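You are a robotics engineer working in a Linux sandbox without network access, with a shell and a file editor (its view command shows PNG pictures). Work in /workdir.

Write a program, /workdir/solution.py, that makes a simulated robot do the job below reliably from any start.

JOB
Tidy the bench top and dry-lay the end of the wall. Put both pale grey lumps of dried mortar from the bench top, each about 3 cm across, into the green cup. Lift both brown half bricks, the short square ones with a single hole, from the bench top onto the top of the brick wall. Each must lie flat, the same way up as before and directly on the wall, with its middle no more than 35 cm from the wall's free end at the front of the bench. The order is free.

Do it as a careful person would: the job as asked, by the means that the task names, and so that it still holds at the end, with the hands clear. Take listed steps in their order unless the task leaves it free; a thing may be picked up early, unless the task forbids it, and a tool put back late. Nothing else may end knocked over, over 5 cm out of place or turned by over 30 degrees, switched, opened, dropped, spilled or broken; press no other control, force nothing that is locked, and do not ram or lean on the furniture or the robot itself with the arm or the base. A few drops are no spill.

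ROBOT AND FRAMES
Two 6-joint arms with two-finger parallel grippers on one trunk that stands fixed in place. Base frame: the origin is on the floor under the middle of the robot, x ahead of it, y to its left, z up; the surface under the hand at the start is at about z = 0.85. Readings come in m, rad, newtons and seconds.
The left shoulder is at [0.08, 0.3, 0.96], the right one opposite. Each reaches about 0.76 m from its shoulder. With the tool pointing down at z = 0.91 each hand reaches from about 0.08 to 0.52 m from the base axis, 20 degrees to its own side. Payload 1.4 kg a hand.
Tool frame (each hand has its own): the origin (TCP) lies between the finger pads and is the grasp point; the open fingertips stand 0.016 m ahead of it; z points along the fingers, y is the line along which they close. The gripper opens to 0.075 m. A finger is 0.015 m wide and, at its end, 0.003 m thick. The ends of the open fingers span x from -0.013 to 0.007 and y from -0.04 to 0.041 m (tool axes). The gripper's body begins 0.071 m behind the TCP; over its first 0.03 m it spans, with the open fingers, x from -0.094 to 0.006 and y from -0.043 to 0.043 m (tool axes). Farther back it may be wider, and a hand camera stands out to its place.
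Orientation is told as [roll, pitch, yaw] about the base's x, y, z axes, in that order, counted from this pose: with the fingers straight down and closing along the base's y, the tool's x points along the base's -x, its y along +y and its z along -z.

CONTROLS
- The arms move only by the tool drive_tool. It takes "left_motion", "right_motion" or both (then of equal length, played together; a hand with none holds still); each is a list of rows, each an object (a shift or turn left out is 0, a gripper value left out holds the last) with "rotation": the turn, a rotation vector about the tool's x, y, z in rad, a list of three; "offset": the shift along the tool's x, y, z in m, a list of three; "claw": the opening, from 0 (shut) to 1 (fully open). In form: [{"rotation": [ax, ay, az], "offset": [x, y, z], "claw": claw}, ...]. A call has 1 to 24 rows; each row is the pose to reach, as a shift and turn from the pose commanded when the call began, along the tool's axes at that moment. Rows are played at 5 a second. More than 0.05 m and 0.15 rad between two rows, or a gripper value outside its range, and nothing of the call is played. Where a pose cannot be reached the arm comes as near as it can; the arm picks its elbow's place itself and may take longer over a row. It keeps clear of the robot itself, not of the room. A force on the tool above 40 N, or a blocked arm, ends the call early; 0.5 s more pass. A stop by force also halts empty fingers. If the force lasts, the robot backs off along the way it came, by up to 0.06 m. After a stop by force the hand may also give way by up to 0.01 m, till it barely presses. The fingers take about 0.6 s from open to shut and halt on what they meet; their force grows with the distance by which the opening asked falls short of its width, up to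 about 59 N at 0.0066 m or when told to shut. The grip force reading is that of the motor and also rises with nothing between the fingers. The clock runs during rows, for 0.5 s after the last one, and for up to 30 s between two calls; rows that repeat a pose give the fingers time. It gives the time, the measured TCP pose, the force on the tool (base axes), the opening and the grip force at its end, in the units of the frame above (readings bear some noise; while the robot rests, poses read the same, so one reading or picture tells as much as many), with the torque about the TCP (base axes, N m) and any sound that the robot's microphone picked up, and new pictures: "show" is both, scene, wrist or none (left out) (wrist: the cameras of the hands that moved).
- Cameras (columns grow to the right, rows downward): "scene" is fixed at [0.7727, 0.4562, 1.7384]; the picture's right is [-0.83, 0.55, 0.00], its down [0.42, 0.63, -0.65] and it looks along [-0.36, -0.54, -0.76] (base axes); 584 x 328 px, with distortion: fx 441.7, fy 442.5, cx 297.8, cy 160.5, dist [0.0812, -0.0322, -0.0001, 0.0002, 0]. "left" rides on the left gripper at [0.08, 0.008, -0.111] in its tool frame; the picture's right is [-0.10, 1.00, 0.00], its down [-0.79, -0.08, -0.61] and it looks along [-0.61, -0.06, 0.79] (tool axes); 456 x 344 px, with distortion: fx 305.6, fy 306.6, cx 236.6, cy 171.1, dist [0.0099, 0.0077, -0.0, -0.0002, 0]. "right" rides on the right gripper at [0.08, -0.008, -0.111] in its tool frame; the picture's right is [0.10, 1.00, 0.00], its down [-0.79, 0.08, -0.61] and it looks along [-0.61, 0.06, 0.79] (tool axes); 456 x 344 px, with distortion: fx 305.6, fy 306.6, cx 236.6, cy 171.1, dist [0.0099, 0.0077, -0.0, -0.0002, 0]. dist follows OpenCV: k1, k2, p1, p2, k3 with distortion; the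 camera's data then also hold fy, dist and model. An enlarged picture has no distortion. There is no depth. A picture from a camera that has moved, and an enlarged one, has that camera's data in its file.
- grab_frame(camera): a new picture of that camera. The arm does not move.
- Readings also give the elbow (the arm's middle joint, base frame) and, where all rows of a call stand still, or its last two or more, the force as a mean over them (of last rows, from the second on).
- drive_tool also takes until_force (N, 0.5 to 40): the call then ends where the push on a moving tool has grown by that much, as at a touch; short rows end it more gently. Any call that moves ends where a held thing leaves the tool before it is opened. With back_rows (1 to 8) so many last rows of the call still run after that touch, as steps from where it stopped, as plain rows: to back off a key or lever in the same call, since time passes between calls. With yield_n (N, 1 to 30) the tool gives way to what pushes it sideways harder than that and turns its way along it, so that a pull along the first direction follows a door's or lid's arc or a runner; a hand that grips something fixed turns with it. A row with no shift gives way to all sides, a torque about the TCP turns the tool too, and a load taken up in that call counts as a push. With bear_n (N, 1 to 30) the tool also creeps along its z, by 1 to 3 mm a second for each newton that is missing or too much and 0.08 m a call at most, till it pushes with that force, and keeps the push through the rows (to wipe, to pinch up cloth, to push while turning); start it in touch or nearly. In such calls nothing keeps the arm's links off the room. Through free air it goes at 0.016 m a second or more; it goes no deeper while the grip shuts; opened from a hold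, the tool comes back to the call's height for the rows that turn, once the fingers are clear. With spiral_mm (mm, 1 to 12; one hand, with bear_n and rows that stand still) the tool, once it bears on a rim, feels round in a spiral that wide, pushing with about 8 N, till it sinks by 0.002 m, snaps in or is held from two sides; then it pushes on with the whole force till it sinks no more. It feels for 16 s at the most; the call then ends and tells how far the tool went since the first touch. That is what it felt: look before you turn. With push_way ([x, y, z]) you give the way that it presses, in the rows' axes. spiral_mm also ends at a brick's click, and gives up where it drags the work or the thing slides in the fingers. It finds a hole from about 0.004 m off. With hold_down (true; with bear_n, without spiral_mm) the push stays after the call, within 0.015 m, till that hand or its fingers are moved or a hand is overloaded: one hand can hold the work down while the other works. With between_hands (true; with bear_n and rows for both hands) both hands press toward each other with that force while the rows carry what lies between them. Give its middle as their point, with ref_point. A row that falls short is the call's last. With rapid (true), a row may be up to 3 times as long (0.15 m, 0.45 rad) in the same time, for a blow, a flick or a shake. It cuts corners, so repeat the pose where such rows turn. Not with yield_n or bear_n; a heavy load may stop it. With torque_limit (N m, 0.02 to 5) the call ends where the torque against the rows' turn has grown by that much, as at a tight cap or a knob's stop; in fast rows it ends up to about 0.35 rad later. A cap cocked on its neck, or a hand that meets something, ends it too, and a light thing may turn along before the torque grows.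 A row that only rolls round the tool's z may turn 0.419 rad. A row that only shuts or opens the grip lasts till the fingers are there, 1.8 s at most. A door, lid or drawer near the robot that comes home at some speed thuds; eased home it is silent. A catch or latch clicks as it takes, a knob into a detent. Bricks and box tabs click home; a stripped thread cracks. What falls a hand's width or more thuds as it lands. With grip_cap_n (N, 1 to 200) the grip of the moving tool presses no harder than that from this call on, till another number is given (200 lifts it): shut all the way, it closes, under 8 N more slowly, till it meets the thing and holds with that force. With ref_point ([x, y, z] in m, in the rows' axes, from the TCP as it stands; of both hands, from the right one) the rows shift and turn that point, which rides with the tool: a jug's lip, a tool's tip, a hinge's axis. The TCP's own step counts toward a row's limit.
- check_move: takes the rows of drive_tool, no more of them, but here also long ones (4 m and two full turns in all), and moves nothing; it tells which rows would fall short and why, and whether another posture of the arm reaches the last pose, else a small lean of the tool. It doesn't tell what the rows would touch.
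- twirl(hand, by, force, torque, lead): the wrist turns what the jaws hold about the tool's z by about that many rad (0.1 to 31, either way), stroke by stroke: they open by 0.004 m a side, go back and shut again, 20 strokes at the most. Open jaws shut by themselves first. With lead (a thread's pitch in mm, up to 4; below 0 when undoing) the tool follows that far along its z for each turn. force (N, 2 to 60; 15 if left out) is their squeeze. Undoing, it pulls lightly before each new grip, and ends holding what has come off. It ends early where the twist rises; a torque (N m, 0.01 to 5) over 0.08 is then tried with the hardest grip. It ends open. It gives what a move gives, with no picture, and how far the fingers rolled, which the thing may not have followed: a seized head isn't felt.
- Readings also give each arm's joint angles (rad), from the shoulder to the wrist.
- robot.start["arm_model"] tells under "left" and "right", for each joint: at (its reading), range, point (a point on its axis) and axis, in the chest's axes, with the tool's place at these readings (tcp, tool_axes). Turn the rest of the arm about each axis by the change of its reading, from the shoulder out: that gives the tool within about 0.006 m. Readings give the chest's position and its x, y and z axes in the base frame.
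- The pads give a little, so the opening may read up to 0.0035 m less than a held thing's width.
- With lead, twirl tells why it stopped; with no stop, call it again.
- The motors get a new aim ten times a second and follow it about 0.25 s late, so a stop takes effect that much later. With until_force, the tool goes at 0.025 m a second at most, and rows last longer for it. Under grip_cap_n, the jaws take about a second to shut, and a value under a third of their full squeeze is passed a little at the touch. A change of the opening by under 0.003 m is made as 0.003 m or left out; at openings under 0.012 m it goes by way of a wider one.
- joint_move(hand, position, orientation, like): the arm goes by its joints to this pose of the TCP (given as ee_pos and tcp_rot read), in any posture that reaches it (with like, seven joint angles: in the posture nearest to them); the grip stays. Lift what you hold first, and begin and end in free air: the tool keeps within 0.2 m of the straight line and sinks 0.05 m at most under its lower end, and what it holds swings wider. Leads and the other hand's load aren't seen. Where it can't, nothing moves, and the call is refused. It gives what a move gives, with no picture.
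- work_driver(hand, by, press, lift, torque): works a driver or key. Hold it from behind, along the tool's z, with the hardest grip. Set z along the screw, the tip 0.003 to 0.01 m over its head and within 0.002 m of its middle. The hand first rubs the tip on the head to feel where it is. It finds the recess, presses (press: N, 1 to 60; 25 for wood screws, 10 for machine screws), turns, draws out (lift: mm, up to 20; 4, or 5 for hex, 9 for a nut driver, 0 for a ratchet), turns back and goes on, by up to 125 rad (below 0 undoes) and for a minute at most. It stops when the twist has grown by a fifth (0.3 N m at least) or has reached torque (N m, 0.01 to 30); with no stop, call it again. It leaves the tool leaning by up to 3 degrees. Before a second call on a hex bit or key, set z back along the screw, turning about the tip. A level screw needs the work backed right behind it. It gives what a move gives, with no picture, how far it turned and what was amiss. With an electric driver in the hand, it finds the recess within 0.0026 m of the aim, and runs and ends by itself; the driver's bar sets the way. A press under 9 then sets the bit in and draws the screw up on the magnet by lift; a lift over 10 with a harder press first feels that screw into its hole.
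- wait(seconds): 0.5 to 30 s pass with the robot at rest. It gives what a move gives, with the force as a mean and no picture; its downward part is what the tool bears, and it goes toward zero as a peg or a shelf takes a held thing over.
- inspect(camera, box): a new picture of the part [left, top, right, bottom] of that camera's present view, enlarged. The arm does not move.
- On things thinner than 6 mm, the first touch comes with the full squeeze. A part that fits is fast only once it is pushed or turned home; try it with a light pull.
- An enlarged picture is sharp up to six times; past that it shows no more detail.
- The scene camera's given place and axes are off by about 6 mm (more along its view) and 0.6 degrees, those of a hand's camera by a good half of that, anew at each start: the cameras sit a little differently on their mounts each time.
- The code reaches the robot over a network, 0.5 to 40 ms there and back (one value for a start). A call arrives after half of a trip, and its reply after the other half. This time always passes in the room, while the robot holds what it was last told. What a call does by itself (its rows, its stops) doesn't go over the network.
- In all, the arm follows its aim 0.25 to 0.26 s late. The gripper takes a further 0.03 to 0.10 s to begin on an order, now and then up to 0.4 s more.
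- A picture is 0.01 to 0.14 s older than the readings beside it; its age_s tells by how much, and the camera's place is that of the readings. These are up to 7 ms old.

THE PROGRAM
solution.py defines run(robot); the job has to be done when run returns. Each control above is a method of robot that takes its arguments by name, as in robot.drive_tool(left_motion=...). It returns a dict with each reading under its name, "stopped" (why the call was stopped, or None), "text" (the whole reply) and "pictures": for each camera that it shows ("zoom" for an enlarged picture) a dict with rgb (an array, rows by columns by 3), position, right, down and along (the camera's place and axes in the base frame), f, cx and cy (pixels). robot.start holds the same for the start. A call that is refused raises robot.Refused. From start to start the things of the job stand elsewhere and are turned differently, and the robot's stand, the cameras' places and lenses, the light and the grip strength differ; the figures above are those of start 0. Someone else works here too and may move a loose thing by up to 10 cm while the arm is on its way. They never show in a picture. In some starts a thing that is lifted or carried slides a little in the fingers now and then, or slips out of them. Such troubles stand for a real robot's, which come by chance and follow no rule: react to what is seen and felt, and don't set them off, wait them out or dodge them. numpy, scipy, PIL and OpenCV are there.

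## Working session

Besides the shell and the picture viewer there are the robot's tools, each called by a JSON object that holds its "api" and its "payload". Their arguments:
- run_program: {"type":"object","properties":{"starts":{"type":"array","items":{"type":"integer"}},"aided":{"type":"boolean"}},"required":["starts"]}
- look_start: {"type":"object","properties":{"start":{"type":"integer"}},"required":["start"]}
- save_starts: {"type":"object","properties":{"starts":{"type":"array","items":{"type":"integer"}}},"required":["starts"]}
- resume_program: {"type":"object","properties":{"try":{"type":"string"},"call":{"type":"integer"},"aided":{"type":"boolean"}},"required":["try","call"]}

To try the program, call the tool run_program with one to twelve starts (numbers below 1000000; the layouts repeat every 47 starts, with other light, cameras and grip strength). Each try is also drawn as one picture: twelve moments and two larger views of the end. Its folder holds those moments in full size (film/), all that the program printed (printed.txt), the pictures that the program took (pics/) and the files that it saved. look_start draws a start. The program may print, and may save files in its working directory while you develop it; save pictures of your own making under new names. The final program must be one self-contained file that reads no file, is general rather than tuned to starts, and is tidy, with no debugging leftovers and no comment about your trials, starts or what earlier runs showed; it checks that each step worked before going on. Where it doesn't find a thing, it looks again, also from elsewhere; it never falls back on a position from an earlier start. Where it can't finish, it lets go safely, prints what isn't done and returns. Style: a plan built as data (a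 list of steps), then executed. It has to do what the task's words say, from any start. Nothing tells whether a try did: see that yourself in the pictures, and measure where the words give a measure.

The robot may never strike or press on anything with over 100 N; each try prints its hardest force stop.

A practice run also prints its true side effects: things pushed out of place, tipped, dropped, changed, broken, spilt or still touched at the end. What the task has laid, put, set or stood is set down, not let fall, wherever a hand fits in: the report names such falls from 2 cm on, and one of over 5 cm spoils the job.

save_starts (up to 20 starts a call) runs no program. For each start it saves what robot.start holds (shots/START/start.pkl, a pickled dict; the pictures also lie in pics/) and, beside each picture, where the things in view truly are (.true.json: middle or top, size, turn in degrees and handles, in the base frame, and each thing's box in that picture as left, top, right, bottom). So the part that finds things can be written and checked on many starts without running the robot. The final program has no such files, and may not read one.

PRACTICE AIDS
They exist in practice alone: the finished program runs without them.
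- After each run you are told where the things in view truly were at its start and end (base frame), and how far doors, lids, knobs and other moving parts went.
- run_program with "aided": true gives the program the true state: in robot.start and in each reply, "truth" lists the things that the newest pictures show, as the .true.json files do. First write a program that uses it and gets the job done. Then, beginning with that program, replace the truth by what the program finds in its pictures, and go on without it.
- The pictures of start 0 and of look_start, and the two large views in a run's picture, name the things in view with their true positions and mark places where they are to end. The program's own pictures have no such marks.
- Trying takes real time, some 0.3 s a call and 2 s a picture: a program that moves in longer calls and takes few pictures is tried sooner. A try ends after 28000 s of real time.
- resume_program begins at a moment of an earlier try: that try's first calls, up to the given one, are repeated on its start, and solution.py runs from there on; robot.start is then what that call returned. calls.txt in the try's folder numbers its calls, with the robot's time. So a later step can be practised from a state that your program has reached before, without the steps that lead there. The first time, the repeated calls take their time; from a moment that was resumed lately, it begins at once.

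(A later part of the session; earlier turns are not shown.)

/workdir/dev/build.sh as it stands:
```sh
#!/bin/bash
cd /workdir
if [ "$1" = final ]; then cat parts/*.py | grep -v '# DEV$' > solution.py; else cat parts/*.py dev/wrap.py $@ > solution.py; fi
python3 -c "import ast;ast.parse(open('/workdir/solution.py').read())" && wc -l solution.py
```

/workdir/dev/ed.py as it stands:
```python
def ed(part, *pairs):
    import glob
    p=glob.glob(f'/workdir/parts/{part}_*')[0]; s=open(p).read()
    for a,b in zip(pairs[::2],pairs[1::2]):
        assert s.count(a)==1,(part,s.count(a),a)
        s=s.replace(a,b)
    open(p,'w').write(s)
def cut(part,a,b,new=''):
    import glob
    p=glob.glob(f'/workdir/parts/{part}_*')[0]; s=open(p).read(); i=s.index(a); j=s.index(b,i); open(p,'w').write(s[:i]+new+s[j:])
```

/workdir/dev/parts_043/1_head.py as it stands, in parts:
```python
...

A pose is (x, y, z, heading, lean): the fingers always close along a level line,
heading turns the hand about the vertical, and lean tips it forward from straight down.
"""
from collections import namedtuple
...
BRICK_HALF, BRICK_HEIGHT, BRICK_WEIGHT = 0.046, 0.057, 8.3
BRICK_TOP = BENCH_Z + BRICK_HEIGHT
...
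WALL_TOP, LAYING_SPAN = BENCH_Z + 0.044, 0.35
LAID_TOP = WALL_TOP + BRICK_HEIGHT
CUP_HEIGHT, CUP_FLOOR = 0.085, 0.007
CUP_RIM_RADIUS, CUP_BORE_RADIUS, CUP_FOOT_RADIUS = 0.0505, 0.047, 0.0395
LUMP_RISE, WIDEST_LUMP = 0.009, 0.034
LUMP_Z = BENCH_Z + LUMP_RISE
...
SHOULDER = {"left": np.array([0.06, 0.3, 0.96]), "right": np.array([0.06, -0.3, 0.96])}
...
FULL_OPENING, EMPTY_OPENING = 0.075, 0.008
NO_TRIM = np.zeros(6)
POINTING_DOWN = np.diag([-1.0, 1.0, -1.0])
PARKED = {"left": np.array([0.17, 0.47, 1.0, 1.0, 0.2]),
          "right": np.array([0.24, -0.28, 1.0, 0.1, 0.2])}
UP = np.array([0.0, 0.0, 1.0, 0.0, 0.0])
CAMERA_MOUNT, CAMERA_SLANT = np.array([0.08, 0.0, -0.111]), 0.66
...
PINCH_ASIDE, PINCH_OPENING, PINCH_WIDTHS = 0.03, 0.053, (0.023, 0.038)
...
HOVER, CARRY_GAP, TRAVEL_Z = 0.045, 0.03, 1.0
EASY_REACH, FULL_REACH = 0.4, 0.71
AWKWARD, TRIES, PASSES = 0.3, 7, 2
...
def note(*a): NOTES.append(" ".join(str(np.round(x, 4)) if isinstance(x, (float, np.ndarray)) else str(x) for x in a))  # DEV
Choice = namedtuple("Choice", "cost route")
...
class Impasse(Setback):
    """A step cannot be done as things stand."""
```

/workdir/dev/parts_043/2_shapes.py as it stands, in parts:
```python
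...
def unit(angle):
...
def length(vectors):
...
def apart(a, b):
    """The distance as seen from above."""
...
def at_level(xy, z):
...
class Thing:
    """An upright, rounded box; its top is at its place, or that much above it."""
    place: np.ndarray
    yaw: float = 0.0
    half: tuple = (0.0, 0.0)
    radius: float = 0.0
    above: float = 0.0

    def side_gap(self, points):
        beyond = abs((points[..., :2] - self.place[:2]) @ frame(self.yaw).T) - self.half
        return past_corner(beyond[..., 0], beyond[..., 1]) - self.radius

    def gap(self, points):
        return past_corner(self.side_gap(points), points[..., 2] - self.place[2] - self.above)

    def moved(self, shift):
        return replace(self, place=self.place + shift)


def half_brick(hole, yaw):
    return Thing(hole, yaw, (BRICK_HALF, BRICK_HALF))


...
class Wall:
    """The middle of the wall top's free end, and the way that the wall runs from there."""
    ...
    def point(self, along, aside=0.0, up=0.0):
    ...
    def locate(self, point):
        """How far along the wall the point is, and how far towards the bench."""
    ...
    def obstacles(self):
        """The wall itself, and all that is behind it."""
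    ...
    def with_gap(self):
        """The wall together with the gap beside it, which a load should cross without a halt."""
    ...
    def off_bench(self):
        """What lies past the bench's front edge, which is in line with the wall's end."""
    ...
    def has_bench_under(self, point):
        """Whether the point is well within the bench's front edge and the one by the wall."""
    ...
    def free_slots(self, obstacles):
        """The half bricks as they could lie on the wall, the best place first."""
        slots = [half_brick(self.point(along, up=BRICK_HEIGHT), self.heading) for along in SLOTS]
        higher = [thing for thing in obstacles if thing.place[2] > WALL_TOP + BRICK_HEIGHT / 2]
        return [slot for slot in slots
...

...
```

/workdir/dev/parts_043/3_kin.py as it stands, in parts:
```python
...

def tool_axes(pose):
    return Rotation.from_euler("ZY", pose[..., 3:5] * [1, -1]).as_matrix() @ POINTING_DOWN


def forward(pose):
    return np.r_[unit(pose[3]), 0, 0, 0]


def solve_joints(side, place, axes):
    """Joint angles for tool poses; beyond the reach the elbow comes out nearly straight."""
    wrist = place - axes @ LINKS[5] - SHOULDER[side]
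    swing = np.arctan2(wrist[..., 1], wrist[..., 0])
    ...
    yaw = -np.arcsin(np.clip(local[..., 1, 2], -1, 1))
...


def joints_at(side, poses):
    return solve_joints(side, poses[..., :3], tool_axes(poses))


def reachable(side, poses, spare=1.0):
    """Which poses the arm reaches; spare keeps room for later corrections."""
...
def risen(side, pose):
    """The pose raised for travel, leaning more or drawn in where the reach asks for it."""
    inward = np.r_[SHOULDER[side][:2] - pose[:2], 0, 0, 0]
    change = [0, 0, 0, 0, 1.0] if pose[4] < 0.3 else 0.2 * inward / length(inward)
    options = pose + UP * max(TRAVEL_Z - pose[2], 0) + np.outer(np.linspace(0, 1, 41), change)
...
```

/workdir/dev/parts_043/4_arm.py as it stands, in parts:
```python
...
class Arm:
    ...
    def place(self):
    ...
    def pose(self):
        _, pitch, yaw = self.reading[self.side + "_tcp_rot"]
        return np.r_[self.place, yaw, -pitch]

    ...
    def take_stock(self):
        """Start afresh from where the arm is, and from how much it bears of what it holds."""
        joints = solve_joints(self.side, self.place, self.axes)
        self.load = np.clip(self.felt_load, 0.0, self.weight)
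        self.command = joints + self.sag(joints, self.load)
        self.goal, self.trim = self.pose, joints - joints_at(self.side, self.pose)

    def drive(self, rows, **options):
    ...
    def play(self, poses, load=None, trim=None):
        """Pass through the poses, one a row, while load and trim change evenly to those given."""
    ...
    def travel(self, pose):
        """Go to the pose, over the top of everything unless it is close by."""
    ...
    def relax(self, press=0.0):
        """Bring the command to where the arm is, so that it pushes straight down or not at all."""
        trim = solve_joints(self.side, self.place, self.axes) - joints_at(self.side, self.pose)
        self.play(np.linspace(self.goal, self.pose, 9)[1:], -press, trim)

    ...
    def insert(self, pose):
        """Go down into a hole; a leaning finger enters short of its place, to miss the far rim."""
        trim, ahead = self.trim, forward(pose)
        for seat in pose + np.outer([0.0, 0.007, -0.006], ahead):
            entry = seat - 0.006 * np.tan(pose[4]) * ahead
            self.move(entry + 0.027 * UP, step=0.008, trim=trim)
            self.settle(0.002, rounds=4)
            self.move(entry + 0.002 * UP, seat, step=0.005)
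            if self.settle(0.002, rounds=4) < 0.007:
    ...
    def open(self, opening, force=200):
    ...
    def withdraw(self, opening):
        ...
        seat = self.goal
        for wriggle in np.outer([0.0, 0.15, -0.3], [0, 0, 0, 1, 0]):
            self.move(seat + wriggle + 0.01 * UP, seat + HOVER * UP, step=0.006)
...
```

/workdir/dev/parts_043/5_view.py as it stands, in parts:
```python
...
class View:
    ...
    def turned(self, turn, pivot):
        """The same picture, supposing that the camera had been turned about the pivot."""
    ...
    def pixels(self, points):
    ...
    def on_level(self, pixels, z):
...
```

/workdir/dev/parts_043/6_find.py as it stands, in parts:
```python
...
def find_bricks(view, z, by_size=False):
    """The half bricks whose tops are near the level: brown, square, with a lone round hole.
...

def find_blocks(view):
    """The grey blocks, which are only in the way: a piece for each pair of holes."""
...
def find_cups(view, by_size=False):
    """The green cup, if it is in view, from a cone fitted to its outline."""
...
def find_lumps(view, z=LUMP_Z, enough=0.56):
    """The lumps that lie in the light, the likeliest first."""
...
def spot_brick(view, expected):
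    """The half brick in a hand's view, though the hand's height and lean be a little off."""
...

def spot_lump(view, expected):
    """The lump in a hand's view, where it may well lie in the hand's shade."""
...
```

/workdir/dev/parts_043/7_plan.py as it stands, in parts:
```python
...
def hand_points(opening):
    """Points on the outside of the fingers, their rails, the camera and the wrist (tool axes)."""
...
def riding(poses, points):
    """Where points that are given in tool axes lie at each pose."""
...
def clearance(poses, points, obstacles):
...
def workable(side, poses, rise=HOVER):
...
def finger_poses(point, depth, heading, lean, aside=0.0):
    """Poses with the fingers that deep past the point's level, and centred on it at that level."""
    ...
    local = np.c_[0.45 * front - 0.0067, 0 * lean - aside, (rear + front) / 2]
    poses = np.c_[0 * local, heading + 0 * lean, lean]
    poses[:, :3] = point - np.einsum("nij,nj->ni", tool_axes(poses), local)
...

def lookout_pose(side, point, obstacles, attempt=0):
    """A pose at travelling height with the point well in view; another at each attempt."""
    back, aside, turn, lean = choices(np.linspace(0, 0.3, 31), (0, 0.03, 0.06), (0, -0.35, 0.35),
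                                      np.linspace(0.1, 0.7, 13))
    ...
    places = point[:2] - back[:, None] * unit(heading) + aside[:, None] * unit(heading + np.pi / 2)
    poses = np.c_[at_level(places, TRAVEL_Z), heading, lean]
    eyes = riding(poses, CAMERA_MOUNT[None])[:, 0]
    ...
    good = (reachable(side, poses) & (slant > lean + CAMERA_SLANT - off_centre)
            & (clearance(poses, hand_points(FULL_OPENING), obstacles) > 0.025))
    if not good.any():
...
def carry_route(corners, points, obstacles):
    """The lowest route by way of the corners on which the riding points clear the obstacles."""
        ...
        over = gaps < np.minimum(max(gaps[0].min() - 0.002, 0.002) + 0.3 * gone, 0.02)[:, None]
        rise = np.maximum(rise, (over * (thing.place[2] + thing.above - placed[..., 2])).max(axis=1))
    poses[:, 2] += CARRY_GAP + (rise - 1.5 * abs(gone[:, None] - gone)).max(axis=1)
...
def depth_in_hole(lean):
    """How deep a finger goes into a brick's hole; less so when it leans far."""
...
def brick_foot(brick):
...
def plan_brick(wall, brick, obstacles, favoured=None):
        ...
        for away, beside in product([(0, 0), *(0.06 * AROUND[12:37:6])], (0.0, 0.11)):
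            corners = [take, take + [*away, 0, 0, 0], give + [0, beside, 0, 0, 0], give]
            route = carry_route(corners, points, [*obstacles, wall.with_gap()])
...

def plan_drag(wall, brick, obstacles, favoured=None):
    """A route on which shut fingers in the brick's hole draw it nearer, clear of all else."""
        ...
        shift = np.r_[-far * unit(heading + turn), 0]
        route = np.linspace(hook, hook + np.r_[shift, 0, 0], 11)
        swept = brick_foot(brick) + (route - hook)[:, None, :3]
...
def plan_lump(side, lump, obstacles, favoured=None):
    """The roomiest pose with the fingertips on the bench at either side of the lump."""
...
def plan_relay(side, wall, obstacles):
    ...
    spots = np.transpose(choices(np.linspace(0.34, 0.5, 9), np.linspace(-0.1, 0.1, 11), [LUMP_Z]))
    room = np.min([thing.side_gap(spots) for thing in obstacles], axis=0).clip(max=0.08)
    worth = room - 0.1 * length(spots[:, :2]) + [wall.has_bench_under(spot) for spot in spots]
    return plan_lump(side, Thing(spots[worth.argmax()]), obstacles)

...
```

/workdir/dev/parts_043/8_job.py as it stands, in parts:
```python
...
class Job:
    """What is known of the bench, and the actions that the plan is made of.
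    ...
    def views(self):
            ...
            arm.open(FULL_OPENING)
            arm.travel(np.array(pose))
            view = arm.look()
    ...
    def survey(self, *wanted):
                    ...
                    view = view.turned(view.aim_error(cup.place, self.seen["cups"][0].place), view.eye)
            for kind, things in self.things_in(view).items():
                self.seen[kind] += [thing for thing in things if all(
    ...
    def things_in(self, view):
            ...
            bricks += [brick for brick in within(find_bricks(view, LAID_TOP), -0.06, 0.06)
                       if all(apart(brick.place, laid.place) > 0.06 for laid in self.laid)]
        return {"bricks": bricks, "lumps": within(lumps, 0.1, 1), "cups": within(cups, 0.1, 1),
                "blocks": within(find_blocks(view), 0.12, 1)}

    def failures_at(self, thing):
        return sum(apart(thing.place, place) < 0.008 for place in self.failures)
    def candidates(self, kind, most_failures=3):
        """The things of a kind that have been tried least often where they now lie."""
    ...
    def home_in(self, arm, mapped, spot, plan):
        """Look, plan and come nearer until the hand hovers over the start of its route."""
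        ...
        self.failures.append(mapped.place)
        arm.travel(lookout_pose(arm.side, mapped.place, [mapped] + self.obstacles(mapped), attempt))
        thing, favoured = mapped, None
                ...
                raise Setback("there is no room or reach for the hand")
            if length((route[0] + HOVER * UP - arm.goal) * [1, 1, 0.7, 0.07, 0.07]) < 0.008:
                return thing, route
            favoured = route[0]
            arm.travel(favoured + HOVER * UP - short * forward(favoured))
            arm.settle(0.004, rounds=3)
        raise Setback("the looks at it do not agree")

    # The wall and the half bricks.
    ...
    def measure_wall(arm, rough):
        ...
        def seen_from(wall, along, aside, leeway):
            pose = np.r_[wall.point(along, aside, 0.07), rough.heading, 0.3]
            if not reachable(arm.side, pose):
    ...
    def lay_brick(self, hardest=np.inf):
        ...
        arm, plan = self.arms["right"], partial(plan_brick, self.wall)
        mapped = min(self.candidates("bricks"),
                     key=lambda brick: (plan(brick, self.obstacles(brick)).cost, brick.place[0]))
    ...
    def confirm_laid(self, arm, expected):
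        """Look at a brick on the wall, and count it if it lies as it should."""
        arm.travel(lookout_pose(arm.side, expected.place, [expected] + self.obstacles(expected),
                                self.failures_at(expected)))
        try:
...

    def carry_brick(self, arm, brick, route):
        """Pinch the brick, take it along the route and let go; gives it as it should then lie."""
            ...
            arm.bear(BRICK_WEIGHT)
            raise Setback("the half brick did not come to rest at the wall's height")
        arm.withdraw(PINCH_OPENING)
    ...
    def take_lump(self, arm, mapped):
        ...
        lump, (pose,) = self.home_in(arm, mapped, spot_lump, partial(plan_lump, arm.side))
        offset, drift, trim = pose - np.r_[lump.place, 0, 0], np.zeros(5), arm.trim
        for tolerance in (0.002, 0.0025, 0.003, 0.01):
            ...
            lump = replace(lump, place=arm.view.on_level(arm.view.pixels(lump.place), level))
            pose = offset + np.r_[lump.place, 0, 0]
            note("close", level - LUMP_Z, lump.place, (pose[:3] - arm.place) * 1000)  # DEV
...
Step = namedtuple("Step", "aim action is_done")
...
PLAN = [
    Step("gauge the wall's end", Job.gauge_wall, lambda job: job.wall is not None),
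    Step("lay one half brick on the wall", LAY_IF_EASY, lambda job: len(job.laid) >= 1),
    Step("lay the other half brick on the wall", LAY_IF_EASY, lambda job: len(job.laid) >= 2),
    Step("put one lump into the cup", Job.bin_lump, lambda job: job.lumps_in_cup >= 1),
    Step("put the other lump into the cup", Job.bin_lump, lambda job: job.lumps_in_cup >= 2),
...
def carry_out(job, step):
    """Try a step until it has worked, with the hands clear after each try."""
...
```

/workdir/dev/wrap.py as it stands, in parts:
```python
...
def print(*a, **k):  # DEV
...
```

```bash
cd /workdir/dev && python3 - <<'E'
from ed import *
ed(1,'''A pose is (x, y, z, heading, lean): the fingers always close along a level line,
heading turns the hand about the vertical, and lean tips it forward from straight down.
''','''A pose is (x, y, z, heading, lean, bank): heading turns the hand about the vertical, lean
tips the fingers forward from straight down, and bank tips the hand over to its right.
''',
'''np.array([0.17, 0.47, 1.0, 1.0, 0.2])''','''np.array([0.17, 0.47, 1.0, 1.0, 0.2, 0.0])''',
'''np.array([0.24, -0.28, 1.0, 0.1, 0.2])''','''np.array([0.24, -0.28, 1.0, 0.1, 0.2, 0.0])''',
'''UP = np.array([0.0, 0.0, 1.0, 0.0, 0.0])''','''UP, TURN, LEAN, BANK = np.eye(6)[2:]''',
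'''LAID_TOP = WALL_TOP + BRICK_HEIGHT
''','''LAID_TOP = WALL_TOP + BRICK_HEIGHT
# The two ways a half brick fits the gap beside the wall: its hole from the wall's top, its bank.
WEDGED = ((0.079, -0.005, 0.8), (0.109, 0.002, -1.08))
''')
ed(2,'''    above: float = 0.0

''','''    above: float = 0.0
    bank: float = 0.0

    @property
    def tipping(self):
        return Rotation.from_rotvec(self.bank * np.r_[unit(self.yaw), 0])

''',
'''def half_brick(hole, yaw):
    return Thing(hole, yaw, (BRICK_HALF, BRICK_HALF))''','''def half_brick(hole, yaw, bank=0.0):
    return Thing(hole, yaw, (BRICK_HALF, BRICK_HALF), above=BRICK_HALF * np.sin(abs(bank)), bank=bank)''')
ed(3,'''def tool_axes(pose):
    return Rotation.from_euler("ZY", pose[..., 3:5] * [1, -1]).as_matrix() @ POINTING_DOWN


def forward(pose):
    return np.r_[unit(pose[3]), 0, 0, 0]
''','''def as_pose(values):
    """Poses, or changes of pose, with zeros for the values that are left out at the end."""
    return values @ np.eye(np.shape(values)[-1], 6)


def tool_axes(pose):
    return Rotation.from_euler("ZXY", pose[..., [3, 5, 4]] * [1, 1, -1]).as_matrix() @ POINTING_DOWN


def forward(pose):
    return as_pose(unit(pose[3]))


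def upward(pose):
    return np.cos(pose[5]) * UP + np.sin(pose[5]) * as_pose(unit(pose[3] - np.pi / 2))
''','''np.r_[SHOULDER[side][:2] - pose[:2], 0, 0, 0]''','''as_pose(SHOULDER[side][:2] - pose[:2])''',
'''[0, 0, 0, 0, 1.0] if''','''LEAN if''')
ed(4,'''        _, pitch, yaw = self.reading[self.side + "_tcp_rot"]
        return np.r_[self.place, yaw, -pitch]''','''        heading, bank, pitch = Rotation.from_matrix(self.axes @ POINTING_DOWN).as_euler("ZXY")
        return np.r_[self.place, heading, -pitch, bank]''',
'''        self.goal, self.trim = self.pose, joints - joints_at(self.side, self.pose)''','''        self.goal, self.trim = self.pose, NO_TRIM''',
'''        joints = solve_joints(self.side, self.place, self.axes)
        self.load''','''        joints = joints_at(self.side, self.pose)
        self.load''',
'''        trim = solve_joints(self.side, self.place, self.axes) - joints_at(self.side, self.pose)
        self.play(np.linspace(self.goal, self.pose, 9)[1:], -press, trim)''','''        self.play(np.linspace(self.goal, self.pose, 9)[1:], -press, NO_TRIM)''',
'''solve_joints(self.side, self.place, self.axes)
            self.trim''','''joints_at(self.side, self.pose)
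            self.trim''',
'''trim, ahead = self.trim, forward(pose)''','''trim, ahead, up = self.trim, forward(pose), upward(pose)''',
'''entry + 0.027 * UP''','''entry + 0.027 * up''','''entry + 0.002 * UP''','''entry + 0.002 * up''',
'''[0, 0, 0, 1, 0])''','''TURN)''')
ed(3,'''def solve_joints(side, place, axes):
    """Joint angles for tool poses; beyond the reach the elbow comes out nearly straight."""
    wrist = place - axes''','''def joints_at(side, poses):
    """Joint angles for tool poses; beyond the reach the elbow comes out nearly straight."""
    axes = tool_axes(poses)
    wrist = poses[..., :3] - axes''','''def joints_at(side, poses):
    return solve_joints(side, poses[..., :3], tool_axes(poses))


''','')
ed(6,'''def find_blocks(view):''','''def find_wedged_bricks(view, wall):
    """The half bricks that lie tipped in the gap beside the wall, looked for as if it were level."""
    bricks = []
    for aside, up, bank in WEDGED:
        at_end = half_brick(wall.point(0.0, aside, up), wall.heading, bank)
        righted = view.turned(at_end.tipping.inv(), at_end.place)
        for brick in find_bricks(righted, at_end.place[2]):
            along, across = wall.locate(brick.place)
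            if abs(across - aside) < 0.03:
                bricks.append(replace(at_end, place=wall.point(along, aside, up)))
    return bricks


def find_blocks(view):''',
'''def spot_lump(view, expected):''','''def spot_wedged_brick(view, expected):
    righted = spot_brick(view.turned(expected.tipping.inv(), expected.place), expected)
    return expected.moved(expected.tipping.apply(righted.place - expected.place))


def spot_lump(view, expected):''')
ed(7,'''poses = np.c_[0 * local, heading + 0 * lean, lean]''','''poses = as_pose(np.c_[0 * local, heading + 0 * lean, lean])''',
'''np.c_[at_level(places, TRAVEL_Z), heading, lean]''','''as_pose(np.c_[at_level(places, TRAVEL_Z), heading, lean])''',
'''take + [*away, 0, 0, 0], give + [0, beside, 0, 0, 0]''','''take + as_pose(away), give + as_pose([0, beside])''',
'''hook + np.r_[shift, 0, 0]''','''hook + as_pose(shift)''',
'''def plan_drag(''','''def roomiest(spots, wall, obstacles, near):
    """Of spots on the bench, one with room all round it, and of those the nearest to a point."""
    room = np.min([thing.side_gap(spots) for thing in obstacles], axis=0).clip(max=0.08)
    worth = room - 0.1 * apart(spots, near) + [wall.has_bench_under(spot) for spot in spots]
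    return spots[worth.argmax()]


def plan_rescue(wall, brick, obstacles, favoured=None):
    """A route that pinches a wedged brick's upper side, rights it and lays it on the bench."""
    spots = [wall.point(*spot, BRICK_TOP - WALL_TOP)
             for spot in product(np.linspace(0.08, 0.24, 9), np.linspace(0.2, 0.4, 11))]
    spot = roomiest(np.array(spots), wall, obstacles, SHOULDER["right"])
    level = half_brick(wall.point(wall.locate(brick.place)[0], 0.1), wall.heading)
    for lean in np.arange(0.4 if favoured is None else favoured[4], 1.0, 0.05)[:, None]:
        flat = finger_poses(np.zeros(3), depth_in_hole(lean), wall.heading, lean,
                            -np.sign(brick.bank) * PINCH_ASIDE)[0]
        take = np.r_[brick.place + brick.tipping.apply(flat[:3]), flat[3:5], brick.bank]
        foot = (brick_foot(level) - level.place - flat[:3]) @ tool_axes(flat)
        route = carry_route(flat + as_pose([level.place, spot]), foot, [*obstacles, wall.with_gap()])
        route[0] = take
        if workable("right", take) and reachable("right", route, spare=0.5).all():
            return Choice(0.0, route)
    return Choice(np.inf, None)


def plan_drag(''',
'''    room = np.min([thing.side_gap(spots) for thing in obstacles], axis=0).clip(max=0.08)
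    worth = room - 0.1 * length(spots[:, :2]) + [wall.has_bench_under(spot) for spot in spots]
    return plan_lump(side, Thing(spots[worth.argmax()]), obstacles)''','''    return plan_lump(side, Thing(roomiest(spots, wall, obstacles, np.zeros(3))), obstacles)''')
ed(8,'''arm.travel(np.array(pose))''','''arm.travel(as_pose(pose))''',
'''                       if all(apart(brick.place, laid.place) > 0.06 for laid in self.laid)]
''','''                       if all(apart(brick.place, laid.place) > 0.06 for laid in self.laid)]
            bricks += find_wedged_bricks(view, self.wall)
''',
'''            if length((route[0] + HOVER * UP - arm.goal) * [1, 1, 0.7, 0.07, 0.07]) < 0.008:
                return thing, route
            favoured = route[0]
            arm.travel(favoured + HOVER * UP - short * forward(favoured))''','''            favoured = route[0]
            hover = favoured + HOVER * upward(favoured)
            if length((hover - arm.goal) * [1, 1, 0.7, 0.07, 0.07, 0.07]) < 0.008:
                return thing, route
            arm.travel(hover - short * forward(hover))''',
'''pose = np.r_[wall.point(along, aside, 0.07), rough.heading, 0.3]''','''pose = np.r_[wall.point(along, aside, 0.07), rough.heading, 0.3, 0.0]''',
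'''pose - np.r_[lump.place, 0, 0], np.zeros(5)''','''pose - as_pose(lump.place), np.zeros(6)''',
'''offset + np.r_[lump.place, 0, 0]''','''offset + as_pose(lump.place)''',
'''        mapped = min(self.candidates("bricks"),''','''        for wedged in (brick for brick in self.candidates("bricks") if brick.bank):
            self.rescue_brick(arm, wedged)
            return
        mapped = min(self.candidates("bricks"),''',
'''    def carry_brick(self''','''    def rescue_brick(self, arm, mapped):
        """Lift a brick out of the gap beside the wall and lay it on the bench again."""
        arm.open(PINCH_OPENING)
        plan = partial(plan_rescue, self.wall)
        self.carry_brick(arm, *self.home_in(arm, mapped, spot_wedged_brick, plan))

    def carry_brick(self''',
'''did not come to rest at the wall's height''','''did not come to rest at the proper height''')
E
cat > exp_res.py <<'E'


def _run(robot):
    robot.start.setdefault("pictures", {})["scene"] = robot.grab_frame(camera="scene")["pictures"]["scene"]
    job = Job(robot)
    job.bricks_astray = 1
    done = []
    orig = Job.rescue_brick
    def rescue(self, arm, mapped):
        orig(self, arm, mapped)
        done.append(1)
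    Job.rescue_brick = rescue
    carry_out(job, PLAN[0])
    carry_out(job, Step("rescue", Job.lay_brick, lambda job: done))
E
./build.sh dev/exp_res.py; python3 - <<'E'
from lib import *
for wy in (-.391,-.491):
  for ex in (.31,.46):
    wall=Wall(np.array([ex,wy,WALL_TOP]),0.)
    for al in (.055,.19):
      for a,u,b in WEDGED:
        br=half_brick(wall.point(al,a,u),0.,b)
        c,r=plan_rescue(wall,br,wall.obstacles()+[wall.off_bench()])
        if r is None: print(wy,ex,al,b,None); continue
        h=r[0]+HOVER*upward(r[0])
        print(wy,ex,al,b,r[0],r[1][:3],r[-1][:3],joints_at('right',r[0])[3:], (riding(h,hand_points(.053))[:,1].min()-wy).round(3))
E
```

```text
1548 solution.py
-0.391 0.31 0.055 0.8 [ 0.361 -0.329  0.864  0.     0.4    0.8  ] [ 0.361 -0.321  0.976] [ 0.386 -0.221  0.902] [ 0.651 -0.874 -0.314] -0.16
-0.391 0.31 0.055 -1.08 [ 0.361 -0.272  0.867  0.     0.4   -1.08 ] [ 0.361 -0.261  0.976] [ 0.386 -0.161  0.902] [0.866 1.106 0.488] 0.13
-0.391 0.31 0.19 0.8 [ 0.496 -0.329  0.864  0.     0.4    0.8  ] [ 0.496 -0.321  0.976] [ 0.386 -0.221  0.902] [ 0.696 -0.855 -0.086] -0.16
-0.391 0.31 0.19 -1.08 [ 0.496 -0.272  0.867  0.     0.4   -1.08 ] [ 0.496 -0.261  0.976] [ 0.386 -0.161  0.902] [0.783 1.12  0.117] 0.13
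-0.391 0.46 0.055 0.8 [ 0.511 -0.329  0.864  0.     0.4    0.8  ] [ 0.511 -0.321  0.976] [ 0.536 -0.221  0.902] [ 0.719 -0.853 -0.069] -0.16
-0.391 0.46 0.055 -1.08 [ 0.511 -0.272  0.867  0.     0.4   -1.08 ] [ 0.511 -0.261  0.976] [ 0.536 -0.161  0.902] [0.795 1.119 0.088] 0.13
-0.391 0.46 0.19 0.8 [ 0.648 -0.33   0.865  0.     0.7    0.8  ] [ 0.648 -0.321  0.977] [ 0.538 -0.221  0.903] [ 0.309 -0.775  0.347] -0.158
-0.391 0.46 0.19 -1.08 [ 0.648 -0.272  0.868  0.     0.7   -1.08 ] [ 0.648 -0.261  0.977] [ 0.538 -0.161  0.903] [ 0.096  0.996 -0.599] 0.131
-0.491 0.31 0.055 0.8 [ 0.361 -0.429  0.864  0.     0.4    0.8  ] [ 0.361 -0.421  0.976] [ 0.386 -0.321  0.902] [ 1.065 -0.849 -0.676] -0.16
-0.491 0.31 0.055 -1.08 [ 0.361 -0.372  0.867  0.     0.4   -1.08 ] [ 0.361 -0.361  0.976] [ 0.386 -0.261  0.902] [ 0.114  1.092 -0.174] 0.13
-0.491 0.31 0.19 0.8 [ 0.496 -0.429  0.864  0.     0.4    0.8  ] [ 0.496 -0.421  0.976] [ 0.386 -0.321  0.902] [ 1.137 -0.874 -0.387] -0.16
-0.491 0.31 0.19 -1.08 [ 0.496 -0.372  0.867  0.     0.4   -1.08 ] [ 0.496 -0.361  0.976] [ 0.386 -0.261  0.902] [ 0.186  1.057 -0.343] 0.13
-0.491 0.46 0.055 0.8 [ 0.511 -0.429  0.864  0.     0.4    0.8  ] [ 0.511 -0.421  0.976] [ 0.536 -0.321  0.902] [ 1.174 -0.874 -0.363] -0.16
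-0.491 0.46 0.055 -1.08 [ 0.511 -0.372  0.867  0.     0.4   -1.08 ] [ 0.511 -0.361  0.976] [ 0.536 -0.261  0.902] [ 0.211  1.054 -0.355] 0.13
-0.491 0.46 0.19 0.8 [ 0.649 -0.43   0.865  0.     0.8    0.8  ] [ 0.649 -0.421  0.977] [ 0.539 -0.321  0.903] [ 0.388 -0.861  0.26 ] -0.155
-0.491 0.46 0.19 -1.08 [ 0.648 -0.372  0.868  0.     0.7   -1.08 ] [ 0.648 -0.361  0.977] [ 0.538 -0.261  0.903] [-0.188  0.849 -0.784] 0.131
```

```bash
cd /workdir/dev && sed -i 's/-np.sign(brick.bank) \* PINCH_ASIDE/np.sign(brick.bank) * PINCH_ASIDE/' ../parts/7_plan.py && ./build.sh dev/exp_res.py
```

```text
1548 solution.py
```

{"api": "resume_program", "payload": {"try": "044_start168", "call": 39, "aided": true}}

```text
start 168: the program ran to its end; ended at 196 s after 101 calls; force stops 0; side effects: none; picture: runs/045_start168/film.png
truly, at the start (base frame, m): mortar dropping middle [0.389, -0.1, 0.86], turned 13.0 degrees; mixing cup middle [0.393, 0.137, 0.893], turned 69.0 degrees; mortar dropping middle [0.491, 0.069, 0.858], turned 158.0 degrees; half brick middle [0.517, -0.214, 0.878], turned -133.0 degrees; brick wall top top [0.5, -0.391, 0.894], turned -90.0 degrees; half brick middle [0.506, -0.049, 0.878], turned 5.0 degrees; mortared block middle [0.665, 0.29, 0.887], turned -88.0 degrees; face brick middle [0.665, 0.545, 0.878], turned -94.0 degrees; concrete block middle [0.665, 0.035, 0.878], turned -87.0 degrees
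truly, at the end (base frame, m): mortar dropping middle [0.389, -0.1, 0.86], turned 13.0 degrees; mixing cup middle [0.393, 0.137, 0.893], turned 69.0 degrees; mortar dropping middle [0.491, 0.069, 0.858], turned 158.0 degrees; half brick middle [0.424, -0.195, 0.878], turned -178.0 degrees; brick wall top top [0.5, -0.391, 0.894], turned -90.0 degrees; half brick middle [0.6, -0.389, 0.922], turned -87.0 degrees
rescue: the hand's camera does not show the half brick x2
```

{"api": "resume_program", "payload": {"try": "044_start200", "call": 46, "aided": true}}

```text
start 200: the program ran to its end; ended at 352 s after 182 calls; force stops 0; side effects: half brick tipped; half brick was dropped, not set down; picture: runs/046_start200/film.png
truly, at the start (base frame, m): mortar dropping middle [0.434, -0.104, 0.86], turned -129.0 degrees; mixing cup middle [0.414, 0.105, 0.893], turned -177.0 degrees; mortar dropping middle [0.553, 0.006, 0.858], turned 2.0 degrees; half brick middle [0.525, -0.239, 0.878], turned 107.0 degrees; brick wall top top [0.55, -0.441, 0.894], turned -90.0 degrees; half brick middle [0.575, -0.091, 0.878], turned 106.0 degrees; mortared block middle [0.715, 0.246, 0.887], turned -88.0 degrees; face brick middle [0.715, 0.501, 0.878], turned -94.0 degrees; concrete block middle [0.715, -0.009, 0.878], turned -87.0 degrees
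truly, at the end (base frame, m): mortar dropping middle [0.434, -0.104, 0.86], turned -129.0 degrees; mixing cup middle [0.414, 0.105, 0.893], turned -177.0 degrees; mortar dropping middle [0.553, 0.006, 0.858], turned 2.0 degrees; half brick middle [0.516, -0.343, 0.868], turned 90.0 degrees; half brick middle [0.534, -0.448, 0.922], turned 93.0 degrees
LEANT the right forearm leant on something, up to 36 N [ 0.474 -0.364  1.    -0.153  0.2    0.   ]
rescue: stopped in row 14 (right hand): the arm was blocked (forearm on something outside)
LEANT the right forearm leant on something, up to 14 N [ 0.498 -0.354  1.    -0.503  0.25   0.   ]
rescue: stopped in row 12 (right hand): the arm was blocked
LEANT the right forearm leant on something, up to 25 N [ 0.495 -0.381  1.     0.197  0.25   0.   ]
rescue: stopped in row 15 (right hand): the arm was blocked
rescue: no view shows any bricks that could be tried
```

```bash
cd /workdir && grep -v "^mount" runs/046_start200/notes.txt | sed "s/('mortar dropping', \[[^]]*\]),\? \?//g; s/('mixing cup', \[[^]]*\]),\? \?//g; s/, 'lumps.*//" > /tmp/a.txt; n=$(grep -n LEANT /tmp/a.txt | head -1 | cut -d: -f1); sed -n "$((n-5)),$((n+5))p" /tmp/a.txt | cut -c1-170; grep -v "^mount" runs/045_start168/notes.txt | sed "s/('mortar dropping', \[[^]]*\]),\? \?//g; s/('mixing cup', \[[^]]*\]),\? \?//g; s/, 'lumps.*//" > /tmp/b.txt; grep "survey\|!!!" /tmp/b.txt; tail -42 /tmp/b.txt | cut -c1-150
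```

```text
survey {'bricks': [[0.533, -0.373, 0.889]]
    right 3 goal [ 0.24 -0.28  1.    0.1   0.2   0.  ] miss [ 0.  0.  1.  3. -3.  2.] w 0.0528 F [0.4, -1.7, 1.9]  
    right 13 goal [ 0.4739 -0.364   1.     -0.1534  0.2     0.    ] miss [-0.  2.  3.  7.  9.  4.] w 0.0528 F [-6.1, 1.7, -3.5]  
look [('half brick', [0.516, -0.343, 0.868]), ('half brick', [0.534, -0.448, 0.922])]
spotted [ 0.5176 -0.3707  0.8903] -0.0015 mapped [ 0.5332 -0.3732  0.889 ]
LEANT the right forearm leant on something, up to 36 N
SAID LEANT the right forearm leant on something, up to 36 N [ 0.474 -0.364  1.    -0.153  0.2    0.   ]
    right 16 goal [ 0.5014 -0.3786  0.9397 -0.0015  0.4     0.8   ] miss [ -5.  39.  85. 100.  36. -32.] w 0.0528 F [3.6, -1.2, 2.8] stopped in row 14 (right hand): the a
SAID Could not yet rescue: stopped in row 14 (right hand): the arm was blocked (forearm on something outside); the commanded pose is now the measured one
!!!!! stopped in row 14 (right hand): the arm was blocked (forearm on something outside); the commanded pose is now the measured one
    right 14 goal [ 0.24 -0.28  1.    0.1   0.2   0.  ] miss [ 4. -1.  1. -6.  6. 10.] w 0.0528 F [2.5, -0.9, 1.4]  
survey {'bricks': [[0.504, -0.049, 0.907], [0.466, -0.282, 0.896]]
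!!!!! the hand's camera does not show the half brick
survey {'bricks': [[0.504, -0.049, 0.907], [0.466, -0.282, 0.896]]
survey {'bricks': [[0.466, -0.282, 0.896]]
!!!!! the hand's camera does not show the half brick
survey {'bricks': [[0.466, -0.282, 0.896]]
===== rescue
survey {'bricks': [[0.466, -0.282, 0.896]]
    right 3 goal [ 0.24 -0.28  1.    0.1   0.2   0.  ] miss [ 1.  0.  0.  2. -3.  4.] w 0.0527 F [2.1, -1.4, 2.7]  
    right 11 goal [ 0.4256 -0.2835  1.      0.0451  0.1     0.    ] miss [-1. -1.  2.  2.  7.  2.] w 0.0527 F [-5.1, -0.1, -2.5]  
look [('half brick', [0.466, -0.31, 0.884]), ('half brick', [0.6, -0.389, 0.922])]
SAID Could not yet rescue: the hand's camera does not show the half brick
!!!!! the hand's camera does not show the half brick
    right 11 goal [ 0.24 -0.28  1.    0.1   0.2   0.  ] miss [ 3.  0.  1. -0.  4.  4.] w 0.0527 F [2.2, -0.7, 2.4]  
===== rescue
survey {'bricks': [[0.466, -0.282, 0.896]]
    right 3 goal [ 0.24 -0.28  1.    0.1   0.2   0.  ] miss [ 3.  0.  1. -0.  4.  4.] w 0.0527 F [1.7, -0.7, 2.1]  
    right 12 goal [ 0.4561 -0.2787  1.     -0.3049  0.15    0.    ] miss [-3.  2.  2.  9.  7.  7.] w 0.0527 F [-6.1, 0.1, -2.4]  
look [('half brick', [0.466, -0.31, 0.884]), ('half brick', [0.6, -0.389, 0.922])]
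spotted [ 0.461  -0.287   0.8968] 0.0025 mapped [ 0.4656 -0.2817  0.896 ]
    right 19 goal [ 0.4448 -0.2658  0.9421  0.0025  0.4    -1.08  ] miss [ -0.  -0.   2. -14.  11.  15.] w 0.0527 F [-0.2, -1.0, 1.6]  
look [('half brick', [0.466, -0.31, 0.884]), ('half brick', [0.6, -0.389, 0.922])]
spotted [ 0.4668 -0.284   0.8966] 0.0025 mapped [ 0.4656 -0.2817  0.896 ]
    right 3 goal [ 0.4626 -0.2628  0.9419  0.0025  0.4    -1.08  ] miss [-2.  2. -0. -6. 10. 14.] w 0.0527 F [-4.2, -2.5, -0.3]  
look [('half brick', [0.466, -0.31, 0.884]), ('half brick', [0.6, -0.389, 0.922])]
spotted [ 0.4649 -0.2848  0.8974] 0.0025 mapped [ 0.4656 -0.2817  0.896 ]
    right 4 goal [ 0.4582 -0.2794  0.9343  0.0025  0.4    -1.08  ] miss [ -1.   3.  -6.  29. -30.   6.] w 0.0527 F [3.7, 3.1, -1.2]  
    right 2 goal [ 0.4582 -0.2794  0.9343  0.0025  0.4    -1.08  ] miss [-0. -2. -1.  2. -4. -2.] w 0.0527 F [0.3, 1.4, -0.9]  
    right 7 goal [ 0.4608 -0.3033  0.9216  0.0025  0.4    -1.08  ] miss [  1.  -1.   4. -27.  29.  -4.] w 0.0527 F [2.4, 2.9, 0.5]  
    right 2 goal [ 0.4608 -0.3033  0.9216  0.0025  0.4    -1.08  ] miss [  1.  -1.   4. -24.  28.  -2.] w 0.0524 F [1.6, 2.3, 0.3]  
    right 2 goal [ 0.4608 -0.3033  0.9216  0.0025  0.4    -1.08  ] miss [  1.  -1.   4. -25.  28.  -2.] w 0.0524 F [-0.8, -1.9, 1.3]  
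    right 2 goal [ 0.4608 -0.3033  0.9216  0.0025  0.4    -1.08  ] miss [  1.  -0.   3. -21.  24.  -3.] w 0.0524 F [-2.0, -2.3, 1.8]  
    right 2 goal [ 0.4608 -0.3033  0.9216  0.0025  0.4    -1.08  ] miss [  1.  -0.   2. -15.  16.   1.] w 0.0524 F [-1.0, -0.7, 2.2]  
    right 3 goal [ 0.4608 -0.3033  0.9216  0.0025  0.4    -1.08  ] miss [  1.   1.  -1. -15.  15.  10.] w 0.0309 F [-1.7, -1.4, -0.3]  
    right 8 goal [ 0.4608 -0.3033  0.9216  0.0025  0.4    -1.08  ] miss [  1.   2.   1. -18.  22.   2.] w 0.0303 F [-4.9, -2.9, -7.2]  
    right 24 goal [ 0.4608 -0.3109  0.9454  0.0025  0.4    -0.6087] miss [ -2.  -1.  -7.  21. -30. -20.] w 0.0303 F [1.5, 1.7, -9.0]  
    right 24 goal [ 0.4608 -0.3185  0.9691  0.0025  0.4    -0.1375] miss [ -2.  -3.  -8.   2. -25. -24.] w 0.0303 F [1.2, 0.6, -10.2]  
    right 8 goal [ 0.4608 -0.3207  0.9761  0.0025  0.4     0.    ] miss [ -3.  -2.  -6.  -0. -21. -24.] w 0.0303 F [-1.6, 1.6, -10.7]  
    right 2 goal [ 0.4608 -0.3207  0.9761  0.0025  0.4     0.    ] miss [ -1.  -0.  -4.   4. -12.  -2.] w 0.0303 F [3.1, 0.8, -9.8]  
    right 11 goal [ 0.4196 -0.2208  0.9321  0.0025  0.4     0.    ] miss [ -2.  -4.  -3.   4. -20. -20.] w 0.0303 F [-1.6, -1.4, -9.7]  
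    right 2 goal [ 0.4196 -0.2208  0.9321  0.0025  0.4     0.    ] miss [-0. -2. -1. -6.  0. -8.] w 0.0303 F [5.0, 0.4, -7.1]  
    right 9 goal [ 0.4196 -0.2208  0.8961  0.0025  0.4     0.    ] miss [-1. -2. 10. -6. 19. -3.] w 0.0299 F [1.3, -0.2, -4.1]  
    right 8 goal [ 0.4196 -0.2208  0.8961  0.0025  0.4     0.    ] miss [-1. -3.  7. -8. 12.  6.] w 0.0299 F [0.1, -2.2, 1.4]  
rest 0.001 took -0.0012 lean 0.4
    right 8 goal [ 0.4188 -0.2239  0.9031 -0.0052  0.412   0.0064] miss [ -0.  -2.   0. -10.  -2.   0.] w 0.0299 F [2.3, -0.3, 0.1]  
    right 3 goal [ 0.4188 -0.2239  0.9031 -0.0052  0.412   0.0064] miss [  0.  -2.   0. -10.  -2.  -2.] w 0.053 F [-1.1, -1.0, -0.5]  
    right 9 goal [ 0.4188 -0.2239  0.9481 -0.0052  0.412   0.0064] miss [ -0.  -2.  -7.  -8. -18.  -5.] w 0.053 F [-0.1, 0.4, -2.3]  
    right 13 goal [ 0.24 -0.28  1.    0.1   0.2   0.  ] miss [ 1.  0.  0. -2. 11. -4.] w 0.053 F [2.4, 1.3, 1.7]  
```

```bash
cd /workdir/dev && python3 - <<'E'
from ed import *
ed(1,'''EASY_REACH, FULL_REACH = 0.4, 0.71''','''EASY_REACH, FULL_REACH, MOST_BANK_OVER_WALL = 0.4, 0.71, 0.45''')
ed(2,'''above=BRICK_HALF * np.sin(abs(bank))''','''above=BRICK_HALF * abs(bank)''',
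'''        higher = [thing for thing in obstacles if thing.place[2] > WALL_TOP + BRICK_HEIGHT / 2]''','''        higher = [thing for thing in obstacles if thing.top > WALL_TOP + BRICK_HEIGHT / 2]''',
'''    @property
    def tipping''','''    @property
    def top(self):
        return self.place[2] + self.above

    @property
    def tipping''','''points[..., 2] - self.place[2] - self.above)''','''points[..., 2] - self.top)''')
ed(7,'''(thing.place[2] + thing.above - placed''','''(thing.top - placed''',
'''def lookout_pose(side, point, obstacles, attempt=0):
    """A pose at travelling height with the point well in view; another at each attempt."""
''','''def lookout_pose(side, thing, obstacles, attempt=0):
    """A pose at travelling height with the thing's top well in view; another at each attempt."""
    point = thing.place + thing.tipping.apply([0, 0, 0.05]) * [1, 1, 0]
''','''hand_points(FULL_OPENING), obstacles)''','''hand_points(FULL_OPENING), [thing, *obstacles])''',
'''flat[3:5], brick.bank]''','''flat[3:5], bank]''',
'''    for lean in np.arange(0.4 if''','''    bank = min(brick.bank, MOST_BANK_OVER_WALL)
    for lean in np.arange(0.4 if''',
'''        if workable("right", take) and reachable("right", route, spare=0.5).all():''','''        if (workable("right", take) and reachable("right", route, spare=0.5).all()
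                and clearance(route, hand_points(PINCH_OPENING), obstacles).min() > 0):''')
cut(8,'''            for kind, things in self.things_in(view).items():''','''    def failures_at''','''            self.map_things(view)
            note("survey", {k: [t.place.round(3).tolist() for t in v] for k, v in self.seen.items()})  # DEV
            if "bricks" in wanted and self.is_brick_missing():
                continue
            if all(self.candidates(kind, most_failures=1) for kind in wanted):
                return
        for kind in wanted:
            if not self.candidates(kind):
                raise Impasse(f"no view shows any {kind} that could be tried")

    def map_things(self, view):
        """Add what is new in the view; a brick that has slipped may lie on or beside the wall."""
        def add(kind, things, least_aside, most_aside=1.0):
            self.seen[kind] += [
                thing for thing in things if least_aside < self.wall.locate(thing.place)[1] < most_aside
                and all(apart(thing.place, known.place) > 0.07 for known in self.seen[kind] + self.laid)]

        cups = find_cups(view)
        lumps = [lump for lump in find_lumps(view) if not any(
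            cup.side_gap(view.on_level(view.pixels(lump.place), cup.place[2])) < -0.002 for cup in cups)]
        lumps = [lump for lump in lumps
                 if any(apart(lump.place, shoulder) < FULL_REACH for shoulder in SHOULDER.values())]
        add("lumps", lumps, 0.1)
        add("cups", [] if self.seen["cups"] else cups, 0.1)
        add("blocks", find_blocks(view), 0.12)
        add("bricks", find_bricks(view, BRICK_TOP), 0.06, 0.8)
        if self.is_brick_missing():
            add("bricks", find_bricks(view, LAID_TOP), -0.06, 0.06)
            add("bricks", find_wedged_bricks(view, self.wall), 0.06)

    def is_brick_missing(self):
        return self.bricks_astray and len(self.seen["bricks"] + self.laid) < 2

''')
ed(8,'''mapped.place, [mapped] + self.obstacles(mapped), attempt)''','''mapped, self.obstacles(mapped), attempt)''',
'''expected.place, [expected] + self.obstacles(expected),
                                self.failures_at(expected)))''','''expected, self.obstacles(expected), self.failures_at(expected)))''')
E
./build.sh dev/exp_res.py
cat > nt.sh <<'E'
#!/bin/bash
grep -v "^mount" /workdir/runs/$1/notes.txt | sed "s/('mortar dropping', \[[^]]*\]),\? \?//g; s/('mixing cup', \[[^]]*\]),\? \?//g; s/, 'lumps.*//; s/  */ /g" | cut -c1-150
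E
chmod +x nt.sh
```

```text
1559 solution.py
```

{"api": "resume_program", "payload": {"try": "044_start200", "call": 46, "aided": true}}

```text
start 200: the program ran to its end; ended at 254 s after 118 calls; force stops 0; side effects: half brick on the floor; half brick was dropped, not set down; picture: runs/047_start200/film.png
truly, at the start (base frame, m): mortar dropping middle [0.434, -0.104, 0.86], turned -129.0 degrees; mixing cup middle [0.414, 0.105, 0.893], turned -177.0 degrees; mortar dropping middle [0.553, 0.006, 0.858], turned 2.0 degrees; half brick middle [0.525, -0.239, 0.878], turned 107.0 degrees; brick wall top top [0.55, -0.441, 0.894], turned -90.0 degrees; half brick middle [0.575, -0.091, 0.878], turned 106.0 degrees; mortared block middle [0.715, 0.246, 0.887], turned -88.0 degrees; face brick middle [0.715, 0.501, 0.878], turned -94.0 degrees; concrete block middle [0.715, -0.009, 0.878], turned -87.0 degrees
truly, at the end (base frame, m): mortar dropping middle [0.434, -0.104, 0.86], turned -129.0 degrees; mixing cup middle [0.414, 0.105, 0.893], turned -177.0 degrees; mortar dropping middle [0.553, 0.006, 0.858], turned 2.0 degrees; half brick middle [0.654, -0.269, 0.028], turned 10.0 degrees; half brick middle [0.538, -0.449, 0.922], turned 94.0 degrees
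rescue: no view shows any bricks that could be tried
```

{"api": "resume_program", "payload": {"try": "041_start166", "call": 43, "aided": true}}

```text
start 166: the program ran to its end; ended at 249 s after 120 calls; force stops 0; side effects: half brick tipped; picture: runs/048_start166/film.png
truly, at the start (base frame, m): mortar dropping middle [0.487, -0.068, 0.86], turned 22.0 degrees; mixing cup middle [0.552, 0.325, 0.893], turned -92.0 degrees; mortar dropping middle [0.576, 0.106, 0.858], turned -108.0 degrees; half brick middle [0.655, -0.196, 0.878], turned -53.0 degrees; brick wall top top [0.65, -0.391, 0.894], turned -90.0 degrees; half brick middle [0.603, -0.041, 0.878], turned -107.0 degrees; mortared block middle [0.739, 0.335, 0.887], turned -88.0 degrees; concrete block middle [0.739, 0.08, 0.878], turned -87.0 degrees; face brick middle [0.739, 0.59, 0.878], turned -94.0 degrees
truly, at the end (base frame, m): mortar dropping middle [0.487, -0.068, 0.86], turned 22.0 degrees; mixing cup middle [0.552, 0.325, 0.893], turned -92.0 degrees; mortar dropping middle [0.576, 0.106, 0.858], turned -108.0 degrees; half brick middle [0.647, -0.292, 0.869], turned -90.0 degrees; brick wall top top [0.65, -0.391, 0.894], turned -90.0 degrees; half brick middle [0.631, -0.399, 0.922], turned -178.0 degrees
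rescue: no view shows any bricks that could be tried
```

{"api": "resume_program", "payload": {"try": "044_start204", "call": 38, "aided": true}}

```text
start 204: the program ran to its end; ended at 204 s after 116 calls; force stops 0; side effects: half brick tipped; half brick was dropped, not set down; picture: runs/049_start204/film.png
truly, at the start (base frame, m): mortar dropping middle [0.366, -0.07, 0.86], turned -169.0 degrees; mixing cup middle [0.38, 0.142, 0.893], turned -99.0 degrees; mortar dropping middle [0.507, 0.128, 0.858], turned -131.0 degrees; half brick middle [0.378, -0.178, 0.878], turned 148.0 degrees; brick wall top top [0.5, -0.441, 0.894], turned -90.0 degrees; half brick middle [0.455, -0.044, 0.878], turned -88.0 degrees; mortared block middle [0.607, 0.285, 0.887], turned -88.0 degrees; face brick middle [0.607, 0.54, 0.878], turned -94.0 degrees; concrete block middle [0.607, 0.03, 0.878], turned -87.0 degrees
truly, at the end (base frame, m): mortar dropping middle [0.366, -0.07, 0.86], turned -169.0 degrees; mixing cup middle [0.38, 0.142, 0.893], turned -99.0 degrees; mortar dropping middle [0.507, 0.128, 0.858], turned -131.0 degrees; half brick middle [0.461, -0.359, 0.883], turned 90.0 degrees; brick wall top top [0.5, -0.441, 0.894], turned -90.0 degrees; half brick middle [0.456, -0.132, 0.878], turned -88.0 degrees
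rescue: the hand's camera does not show the half brick x5
```

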